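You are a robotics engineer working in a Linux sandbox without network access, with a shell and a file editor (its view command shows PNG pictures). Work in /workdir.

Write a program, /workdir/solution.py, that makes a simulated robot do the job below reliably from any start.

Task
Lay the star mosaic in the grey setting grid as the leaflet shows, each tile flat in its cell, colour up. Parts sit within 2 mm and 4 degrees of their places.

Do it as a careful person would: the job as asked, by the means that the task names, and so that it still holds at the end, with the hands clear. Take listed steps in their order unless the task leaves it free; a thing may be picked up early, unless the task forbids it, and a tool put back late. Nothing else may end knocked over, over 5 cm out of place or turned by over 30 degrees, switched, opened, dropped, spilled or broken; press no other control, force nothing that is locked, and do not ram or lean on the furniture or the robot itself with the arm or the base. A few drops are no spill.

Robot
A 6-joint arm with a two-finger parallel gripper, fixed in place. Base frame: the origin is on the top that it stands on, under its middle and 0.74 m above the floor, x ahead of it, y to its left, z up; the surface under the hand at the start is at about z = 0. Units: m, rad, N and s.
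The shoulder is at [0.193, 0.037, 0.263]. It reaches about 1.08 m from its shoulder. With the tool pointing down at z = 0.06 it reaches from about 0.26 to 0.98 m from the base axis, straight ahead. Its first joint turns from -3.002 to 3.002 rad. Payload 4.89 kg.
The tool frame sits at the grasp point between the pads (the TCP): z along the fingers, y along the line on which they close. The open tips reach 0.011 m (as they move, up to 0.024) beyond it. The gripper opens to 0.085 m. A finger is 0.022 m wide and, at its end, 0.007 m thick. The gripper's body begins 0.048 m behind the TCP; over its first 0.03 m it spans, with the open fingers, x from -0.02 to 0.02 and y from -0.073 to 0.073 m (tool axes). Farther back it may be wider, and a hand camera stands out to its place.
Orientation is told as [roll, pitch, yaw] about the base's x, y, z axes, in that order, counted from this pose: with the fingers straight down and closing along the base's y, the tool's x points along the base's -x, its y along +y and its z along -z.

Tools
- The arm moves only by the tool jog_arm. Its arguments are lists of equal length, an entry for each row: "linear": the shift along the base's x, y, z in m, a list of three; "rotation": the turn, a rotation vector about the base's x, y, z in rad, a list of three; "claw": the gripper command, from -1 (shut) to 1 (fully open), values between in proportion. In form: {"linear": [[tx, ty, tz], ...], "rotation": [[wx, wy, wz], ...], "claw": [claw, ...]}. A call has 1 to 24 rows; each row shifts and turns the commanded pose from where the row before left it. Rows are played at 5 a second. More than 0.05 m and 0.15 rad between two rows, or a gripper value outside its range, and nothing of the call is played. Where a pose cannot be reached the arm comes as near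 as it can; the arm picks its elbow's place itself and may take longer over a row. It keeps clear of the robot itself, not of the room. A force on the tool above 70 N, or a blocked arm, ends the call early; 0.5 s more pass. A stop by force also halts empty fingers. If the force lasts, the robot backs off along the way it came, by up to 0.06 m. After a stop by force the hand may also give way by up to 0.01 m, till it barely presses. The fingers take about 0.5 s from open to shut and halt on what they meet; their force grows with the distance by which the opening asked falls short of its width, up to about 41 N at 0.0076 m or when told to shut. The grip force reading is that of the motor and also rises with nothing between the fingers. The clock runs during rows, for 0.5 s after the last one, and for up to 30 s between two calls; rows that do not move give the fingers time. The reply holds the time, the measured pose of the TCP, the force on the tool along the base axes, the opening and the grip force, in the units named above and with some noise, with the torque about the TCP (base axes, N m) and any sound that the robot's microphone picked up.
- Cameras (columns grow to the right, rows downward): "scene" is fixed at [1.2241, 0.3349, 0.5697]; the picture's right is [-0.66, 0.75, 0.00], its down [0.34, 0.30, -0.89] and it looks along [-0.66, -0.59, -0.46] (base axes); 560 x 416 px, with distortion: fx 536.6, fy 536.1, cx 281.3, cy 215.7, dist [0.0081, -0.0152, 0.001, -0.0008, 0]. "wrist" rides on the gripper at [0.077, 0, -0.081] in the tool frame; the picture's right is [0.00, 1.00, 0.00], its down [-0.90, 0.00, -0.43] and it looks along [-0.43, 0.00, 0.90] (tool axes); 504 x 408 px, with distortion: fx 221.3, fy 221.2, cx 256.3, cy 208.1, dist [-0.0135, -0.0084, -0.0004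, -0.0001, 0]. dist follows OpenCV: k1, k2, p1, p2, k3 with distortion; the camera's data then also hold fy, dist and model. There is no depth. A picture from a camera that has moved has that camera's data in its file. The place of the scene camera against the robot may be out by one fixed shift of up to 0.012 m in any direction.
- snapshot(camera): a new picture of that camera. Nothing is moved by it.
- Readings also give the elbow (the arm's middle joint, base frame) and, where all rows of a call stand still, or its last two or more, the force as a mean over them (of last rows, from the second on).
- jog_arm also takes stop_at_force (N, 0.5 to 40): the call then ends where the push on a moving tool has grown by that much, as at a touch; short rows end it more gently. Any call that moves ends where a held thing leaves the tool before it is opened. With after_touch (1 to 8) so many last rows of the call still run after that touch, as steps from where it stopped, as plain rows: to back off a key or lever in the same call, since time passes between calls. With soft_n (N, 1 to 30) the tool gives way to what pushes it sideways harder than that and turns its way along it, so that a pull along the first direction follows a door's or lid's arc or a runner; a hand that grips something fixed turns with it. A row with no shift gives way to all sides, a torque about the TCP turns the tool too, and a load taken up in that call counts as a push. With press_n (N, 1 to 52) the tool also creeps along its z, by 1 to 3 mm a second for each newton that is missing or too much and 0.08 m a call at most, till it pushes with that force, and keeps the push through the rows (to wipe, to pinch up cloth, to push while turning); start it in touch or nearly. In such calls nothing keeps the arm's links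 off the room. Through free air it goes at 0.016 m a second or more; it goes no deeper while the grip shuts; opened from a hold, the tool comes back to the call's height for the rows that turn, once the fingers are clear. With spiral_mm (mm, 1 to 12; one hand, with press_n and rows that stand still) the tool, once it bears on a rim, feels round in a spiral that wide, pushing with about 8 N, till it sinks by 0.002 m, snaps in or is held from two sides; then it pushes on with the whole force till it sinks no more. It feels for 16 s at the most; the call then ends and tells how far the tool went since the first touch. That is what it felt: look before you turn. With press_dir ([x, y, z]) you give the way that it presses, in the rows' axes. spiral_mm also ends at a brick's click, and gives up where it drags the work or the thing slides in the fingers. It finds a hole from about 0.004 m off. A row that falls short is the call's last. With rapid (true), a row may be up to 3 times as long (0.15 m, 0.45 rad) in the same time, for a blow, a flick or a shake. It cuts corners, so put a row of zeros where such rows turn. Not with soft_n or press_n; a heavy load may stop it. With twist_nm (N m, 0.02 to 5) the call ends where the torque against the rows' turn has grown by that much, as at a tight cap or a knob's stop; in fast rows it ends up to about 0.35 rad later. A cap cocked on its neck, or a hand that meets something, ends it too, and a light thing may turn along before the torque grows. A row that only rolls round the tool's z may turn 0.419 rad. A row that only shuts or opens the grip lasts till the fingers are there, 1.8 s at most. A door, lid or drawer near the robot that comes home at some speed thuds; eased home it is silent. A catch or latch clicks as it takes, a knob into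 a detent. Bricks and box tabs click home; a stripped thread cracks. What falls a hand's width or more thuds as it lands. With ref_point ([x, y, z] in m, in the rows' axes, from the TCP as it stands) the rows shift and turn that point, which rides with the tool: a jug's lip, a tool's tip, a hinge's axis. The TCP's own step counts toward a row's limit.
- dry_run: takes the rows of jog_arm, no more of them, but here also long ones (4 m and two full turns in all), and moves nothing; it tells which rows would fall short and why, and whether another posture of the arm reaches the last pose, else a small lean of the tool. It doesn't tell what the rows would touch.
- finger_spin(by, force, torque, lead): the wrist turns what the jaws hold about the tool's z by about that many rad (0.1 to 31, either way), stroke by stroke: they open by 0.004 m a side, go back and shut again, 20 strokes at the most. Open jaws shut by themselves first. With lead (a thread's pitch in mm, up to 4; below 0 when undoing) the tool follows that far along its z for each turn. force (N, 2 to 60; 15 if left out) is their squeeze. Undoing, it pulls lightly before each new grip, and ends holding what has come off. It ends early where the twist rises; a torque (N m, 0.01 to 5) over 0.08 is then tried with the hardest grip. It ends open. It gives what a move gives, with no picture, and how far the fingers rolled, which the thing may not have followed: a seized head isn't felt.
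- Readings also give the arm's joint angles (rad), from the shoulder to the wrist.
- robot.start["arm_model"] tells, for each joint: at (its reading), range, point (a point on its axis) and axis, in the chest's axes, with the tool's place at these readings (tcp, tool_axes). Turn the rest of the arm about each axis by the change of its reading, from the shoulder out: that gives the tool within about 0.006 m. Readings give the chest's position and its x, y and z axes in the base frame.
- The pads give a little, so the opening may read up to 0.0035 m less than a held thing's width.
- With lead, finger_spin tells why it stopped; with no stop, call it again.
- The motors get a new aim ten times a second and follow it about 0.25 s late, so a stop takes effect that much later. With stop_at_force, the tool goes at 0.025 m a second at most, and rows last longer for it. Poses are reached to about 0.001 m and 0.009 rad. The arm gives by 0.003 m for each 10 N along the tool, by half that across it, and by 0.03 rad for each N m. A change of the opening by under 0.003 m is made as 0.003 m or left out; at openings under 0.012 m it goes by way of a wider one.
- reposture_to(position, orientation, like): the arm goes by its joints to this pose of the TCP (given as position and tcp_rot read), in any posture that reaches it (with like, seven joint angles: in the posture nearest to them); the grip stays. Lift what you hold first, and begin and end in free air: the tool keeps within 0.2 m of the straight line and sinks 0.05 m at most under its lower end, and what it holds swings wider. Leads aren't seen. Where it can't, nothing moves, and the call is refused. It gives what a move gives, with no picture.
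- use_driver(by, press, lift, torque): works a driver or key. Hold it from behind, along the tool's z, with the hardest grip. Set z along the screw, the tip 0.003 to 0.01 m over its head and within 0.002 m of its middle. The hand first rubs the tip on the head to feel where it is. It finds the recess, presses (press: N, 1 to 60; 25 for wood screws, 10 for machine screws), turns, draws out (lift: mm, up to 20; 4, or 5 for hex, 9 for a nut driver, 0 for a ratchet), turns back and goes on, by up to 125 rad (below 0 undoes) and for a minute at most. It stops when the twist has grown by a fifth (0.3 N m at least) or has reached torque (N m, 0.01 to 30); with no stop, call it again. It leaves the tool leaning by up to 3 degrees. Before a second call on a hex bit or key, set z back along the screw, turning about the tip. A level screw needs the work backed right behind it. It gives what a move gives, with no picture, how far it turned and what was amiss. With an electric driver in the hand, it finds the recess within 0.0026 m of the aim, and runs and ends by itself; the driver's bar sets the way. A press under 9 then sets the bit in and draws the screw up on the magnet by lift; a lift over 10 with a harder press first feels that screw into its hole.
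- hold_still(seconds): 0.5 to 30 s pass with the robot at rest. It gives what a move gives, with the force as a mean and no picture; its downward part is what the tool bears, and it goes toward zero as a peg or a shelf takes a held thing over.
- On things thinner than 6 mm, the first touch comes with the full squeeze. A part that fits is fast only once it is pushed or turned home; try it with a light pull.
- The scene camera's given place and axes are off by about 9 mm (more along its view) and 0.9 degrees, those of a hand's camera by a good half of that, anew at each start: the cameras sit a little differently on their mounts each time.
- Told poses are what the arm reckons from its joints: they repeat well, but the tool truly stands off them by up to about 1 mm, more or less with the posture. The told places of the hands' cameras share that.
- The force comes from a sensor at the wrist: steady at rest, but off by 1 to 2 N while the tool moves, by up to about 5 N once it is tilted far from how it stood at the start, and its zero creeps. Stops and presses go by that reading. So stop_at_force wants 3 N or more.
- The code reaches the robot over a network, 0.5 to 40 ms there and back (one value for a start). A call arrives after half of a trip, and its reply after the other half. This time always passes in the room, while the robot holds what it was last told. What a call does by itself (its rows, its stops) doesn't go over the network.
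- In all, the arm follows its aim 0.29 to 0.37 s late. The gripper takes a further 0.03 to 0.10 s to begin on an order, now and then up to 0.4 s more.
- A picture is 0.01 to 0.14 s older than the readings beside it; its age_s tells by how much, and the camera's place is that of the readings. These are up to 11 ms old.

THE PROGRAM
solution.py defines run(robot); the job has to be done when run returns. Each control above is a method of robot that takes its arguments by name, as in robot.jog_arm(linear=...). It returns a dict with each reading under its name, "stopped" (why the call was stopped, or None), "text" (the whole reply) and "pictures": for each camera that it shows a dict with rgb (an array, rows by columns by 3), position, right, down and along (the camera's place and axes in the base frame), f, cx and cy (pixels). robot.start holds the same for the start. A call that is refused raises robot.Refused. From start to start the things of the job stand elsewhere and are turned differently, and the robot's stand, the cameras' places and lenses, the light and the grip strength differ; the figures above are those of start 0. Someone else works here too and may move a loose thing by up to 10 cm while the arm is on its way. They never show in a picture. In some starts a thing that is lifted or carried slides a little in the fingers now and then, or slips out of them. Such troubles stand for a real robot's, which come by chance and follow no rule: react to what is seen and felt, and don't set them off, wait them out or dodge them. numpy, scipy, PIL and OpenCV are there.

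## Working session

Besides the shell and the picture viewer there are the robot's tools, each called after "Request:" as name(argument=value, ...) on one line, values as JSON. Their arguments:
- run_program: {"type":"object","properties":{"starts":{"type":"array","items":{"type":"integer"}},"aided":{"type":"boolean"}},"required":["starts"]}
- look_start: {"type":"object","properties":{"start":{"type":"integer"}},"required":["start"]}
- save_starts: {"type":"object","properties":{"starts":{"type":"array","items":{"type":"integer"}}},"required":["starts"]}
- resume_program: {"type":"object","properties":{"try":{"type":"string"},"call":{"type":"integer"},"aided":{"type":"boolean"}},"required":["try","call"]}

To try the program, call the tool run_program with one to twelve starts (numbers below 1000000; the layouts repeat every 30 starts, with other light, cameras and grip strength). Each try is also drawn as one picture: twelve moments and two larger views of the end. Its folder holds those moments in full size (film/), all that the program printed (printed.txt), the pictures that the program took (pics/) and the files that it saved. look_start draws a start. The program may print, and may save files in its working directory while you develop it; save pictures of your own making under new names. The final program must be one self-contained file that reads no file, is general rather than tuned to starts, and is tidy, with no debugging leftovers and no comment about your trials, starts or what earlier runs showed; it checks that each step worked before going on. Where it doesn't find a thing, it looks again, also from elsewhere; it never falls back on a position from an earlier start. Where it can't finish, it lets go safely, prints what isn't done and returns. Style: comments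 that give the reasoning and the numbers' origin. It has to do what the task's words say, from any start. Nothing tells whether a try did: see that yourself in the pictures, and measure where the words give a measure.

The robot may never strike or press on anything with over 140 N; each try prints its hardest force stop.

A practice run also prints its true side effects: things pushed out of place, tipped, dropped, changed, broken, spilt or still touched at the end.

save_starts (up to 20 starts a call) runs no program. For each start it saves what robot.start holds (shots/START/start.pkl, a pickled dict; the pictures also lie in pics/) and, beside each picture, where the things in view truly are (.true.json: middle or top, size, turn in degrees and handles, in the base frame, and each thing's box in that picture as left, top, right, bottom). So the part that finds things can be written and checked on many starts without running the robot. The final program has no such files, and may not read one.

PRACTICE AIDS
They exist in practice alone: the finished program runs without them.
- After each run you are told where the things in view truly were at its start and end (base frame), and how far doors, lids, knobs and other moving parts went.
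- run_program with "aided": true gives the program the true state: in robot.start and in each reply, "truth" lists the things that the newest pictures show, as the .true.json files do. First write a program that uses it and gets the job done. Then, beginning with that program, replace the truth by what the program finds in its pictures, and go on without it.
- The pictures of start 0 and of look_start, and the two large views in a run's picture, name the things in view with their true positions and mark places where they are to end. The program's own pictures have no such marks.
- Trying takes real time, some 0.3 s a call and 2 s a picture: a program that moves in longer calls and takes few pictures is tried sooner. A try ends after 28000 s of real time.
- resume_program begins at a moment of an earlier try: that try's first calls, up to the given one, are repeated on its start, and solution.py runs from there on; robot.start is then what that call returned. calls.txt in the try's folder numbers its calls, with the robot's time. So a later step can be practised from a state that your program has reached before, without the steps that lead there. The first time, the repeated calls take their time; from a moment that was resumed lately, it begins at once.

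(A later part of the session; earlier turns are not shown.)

View /workdir/v/a.png

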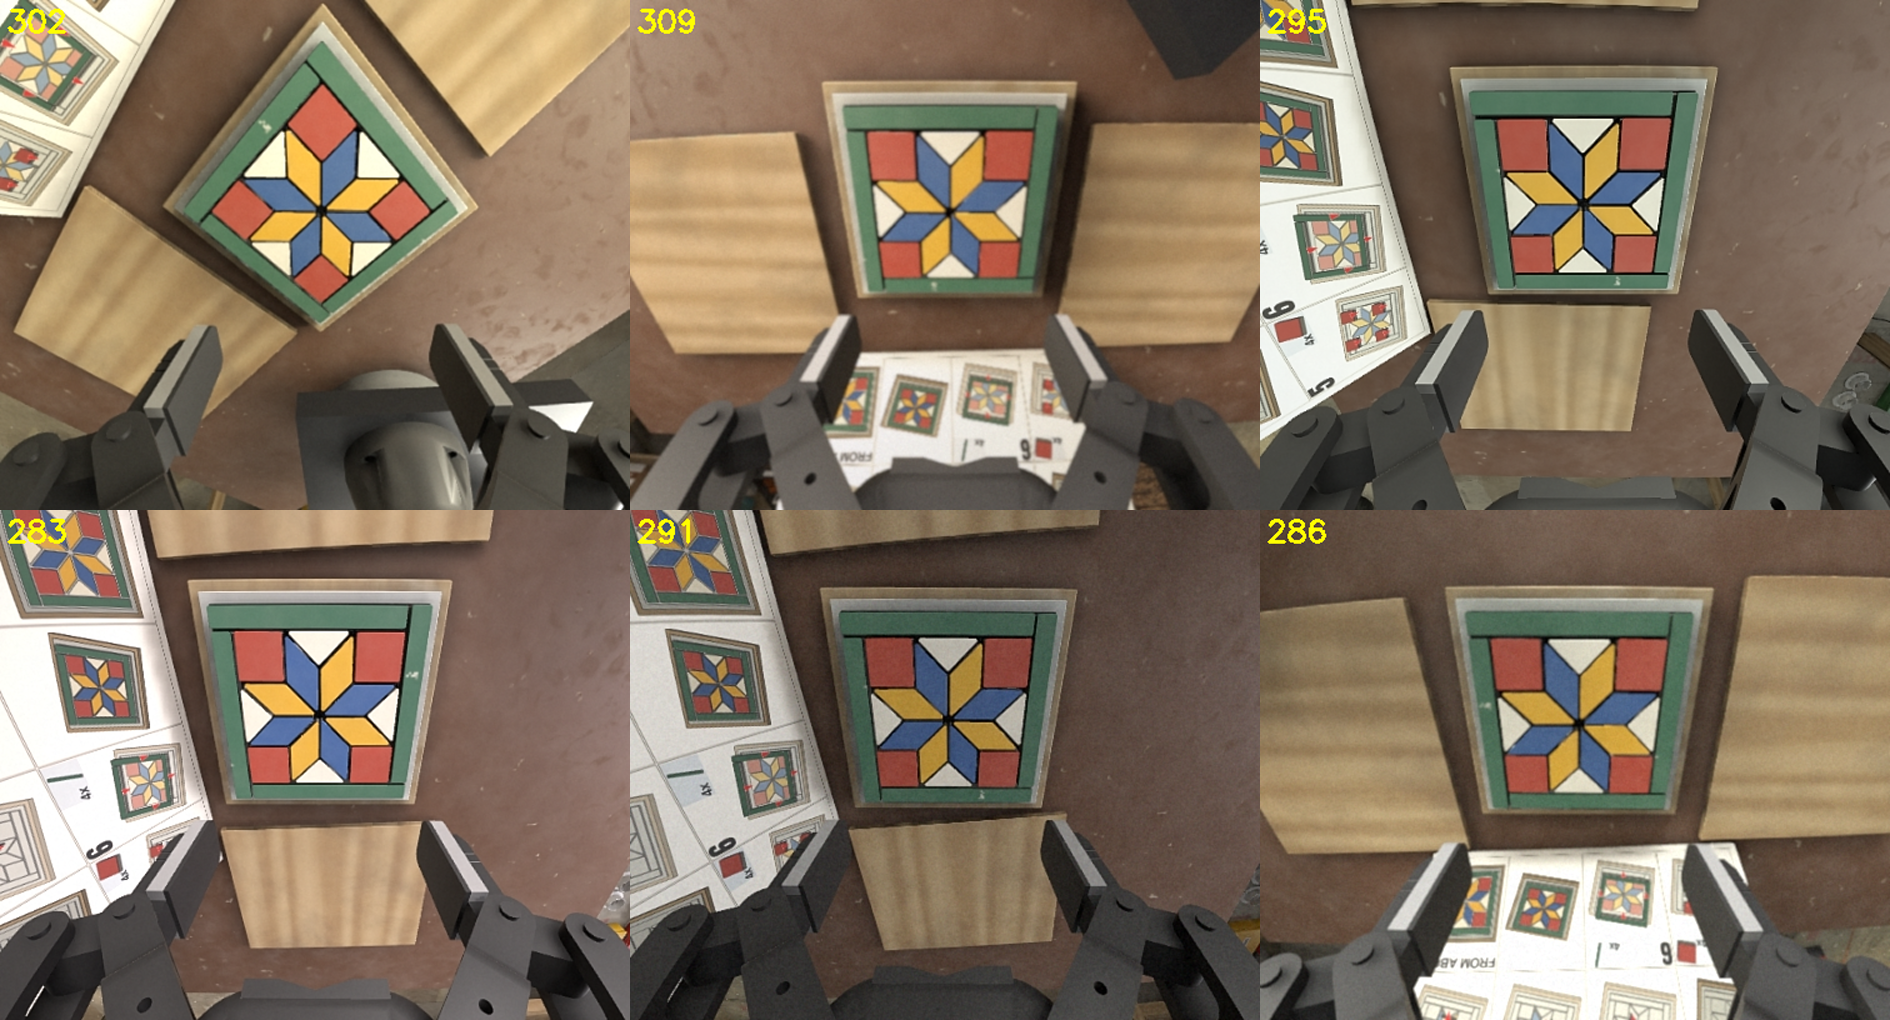

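View /workdir/v/b.png

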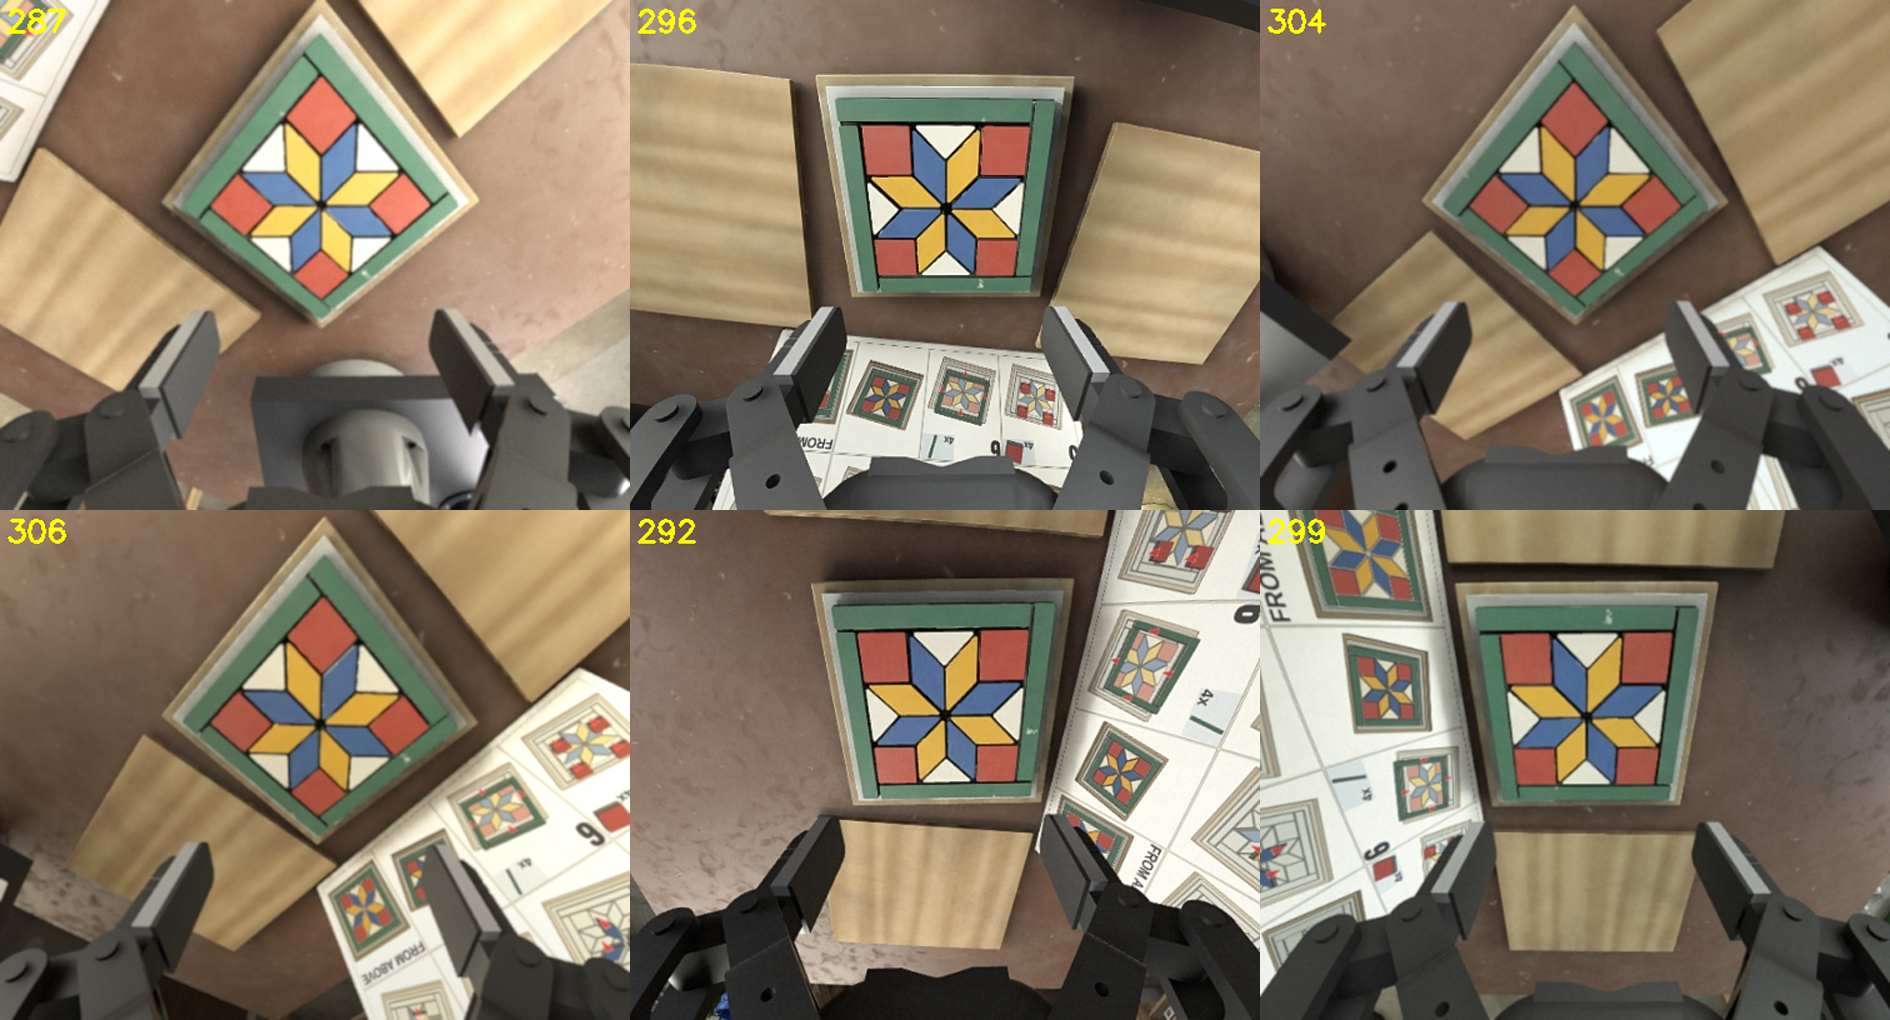

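```bash
cd /workdir && cmp solution.py runs/039_start299/solution.py && echo "same as run" ; python -m py_compile solution.py && echo compiles; grep -nE "^(import|from) " solution.py; grep -nEi "open\(|pickle|imread|imwrite|np\.load|np\.save|truth|dbg|#DEV|trial|earlier run|start [0-9]" solution.py; wc -l solution.py; sed -n 1,40p solution.py
```

```text
same as run
compiles
10:import contextlib
11:import itertools
13:import cv2
14:import numpy as np
15:from scipy.optimize import least_squares
16:from scipy.spatial import ConvexHull, QhullError
17:from scipy.spatial.transform import Rotation
802:        trial = prior.nudged(x[:6] @ spread)
803:        return np.concatenate([misfits(view, matches, trial) + 0.15 * (1 + x[6])
2467 solution.py
"""Lay the star mosaic: 20 tiles into the setting grid, in the leaflet's order.

The tiles stand 3 mm apart, so no finger fits between two of them. Each tile is therefore
pinched by its sides, measured in the hand against the grid in one picture, lowered till the
finger tips meet its neighbours or it meets the floor, let go, and felt to lie flat. A tile
that lies badly, or has slipped from the fingers, is first slid, turned or laid down where it
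can be taken so. All measuring is done with the wrist camera, whose mount is first calibrated
on the grid. Units: m, rad, N.
"""
import contextlib
import itertools

import cv2
import numpy as np
from scipy.optimize import least_squares
from scipy.spatial import ConvexHull, QhullError
from scipy.spatial.transform import Rotation

UP = np.array([0.0, 0.0, 1.0])


def turn(vector):
    return Rotation.from_rotvec(vector).as_matrix()


def turn_z(angle):
    return turn(angle * UP)


def turn_of(matrix):
    return Rotation.from_matrix(matrix).as_rotvec()


def unit(vector):
    return vector / np.maximum(np.linalg.norm(vector, axis=-1, keepdims=True), 1e-12)


def angle_of(cosine):
    return np.arccos(np.clip(cosine, -1, 1))
```

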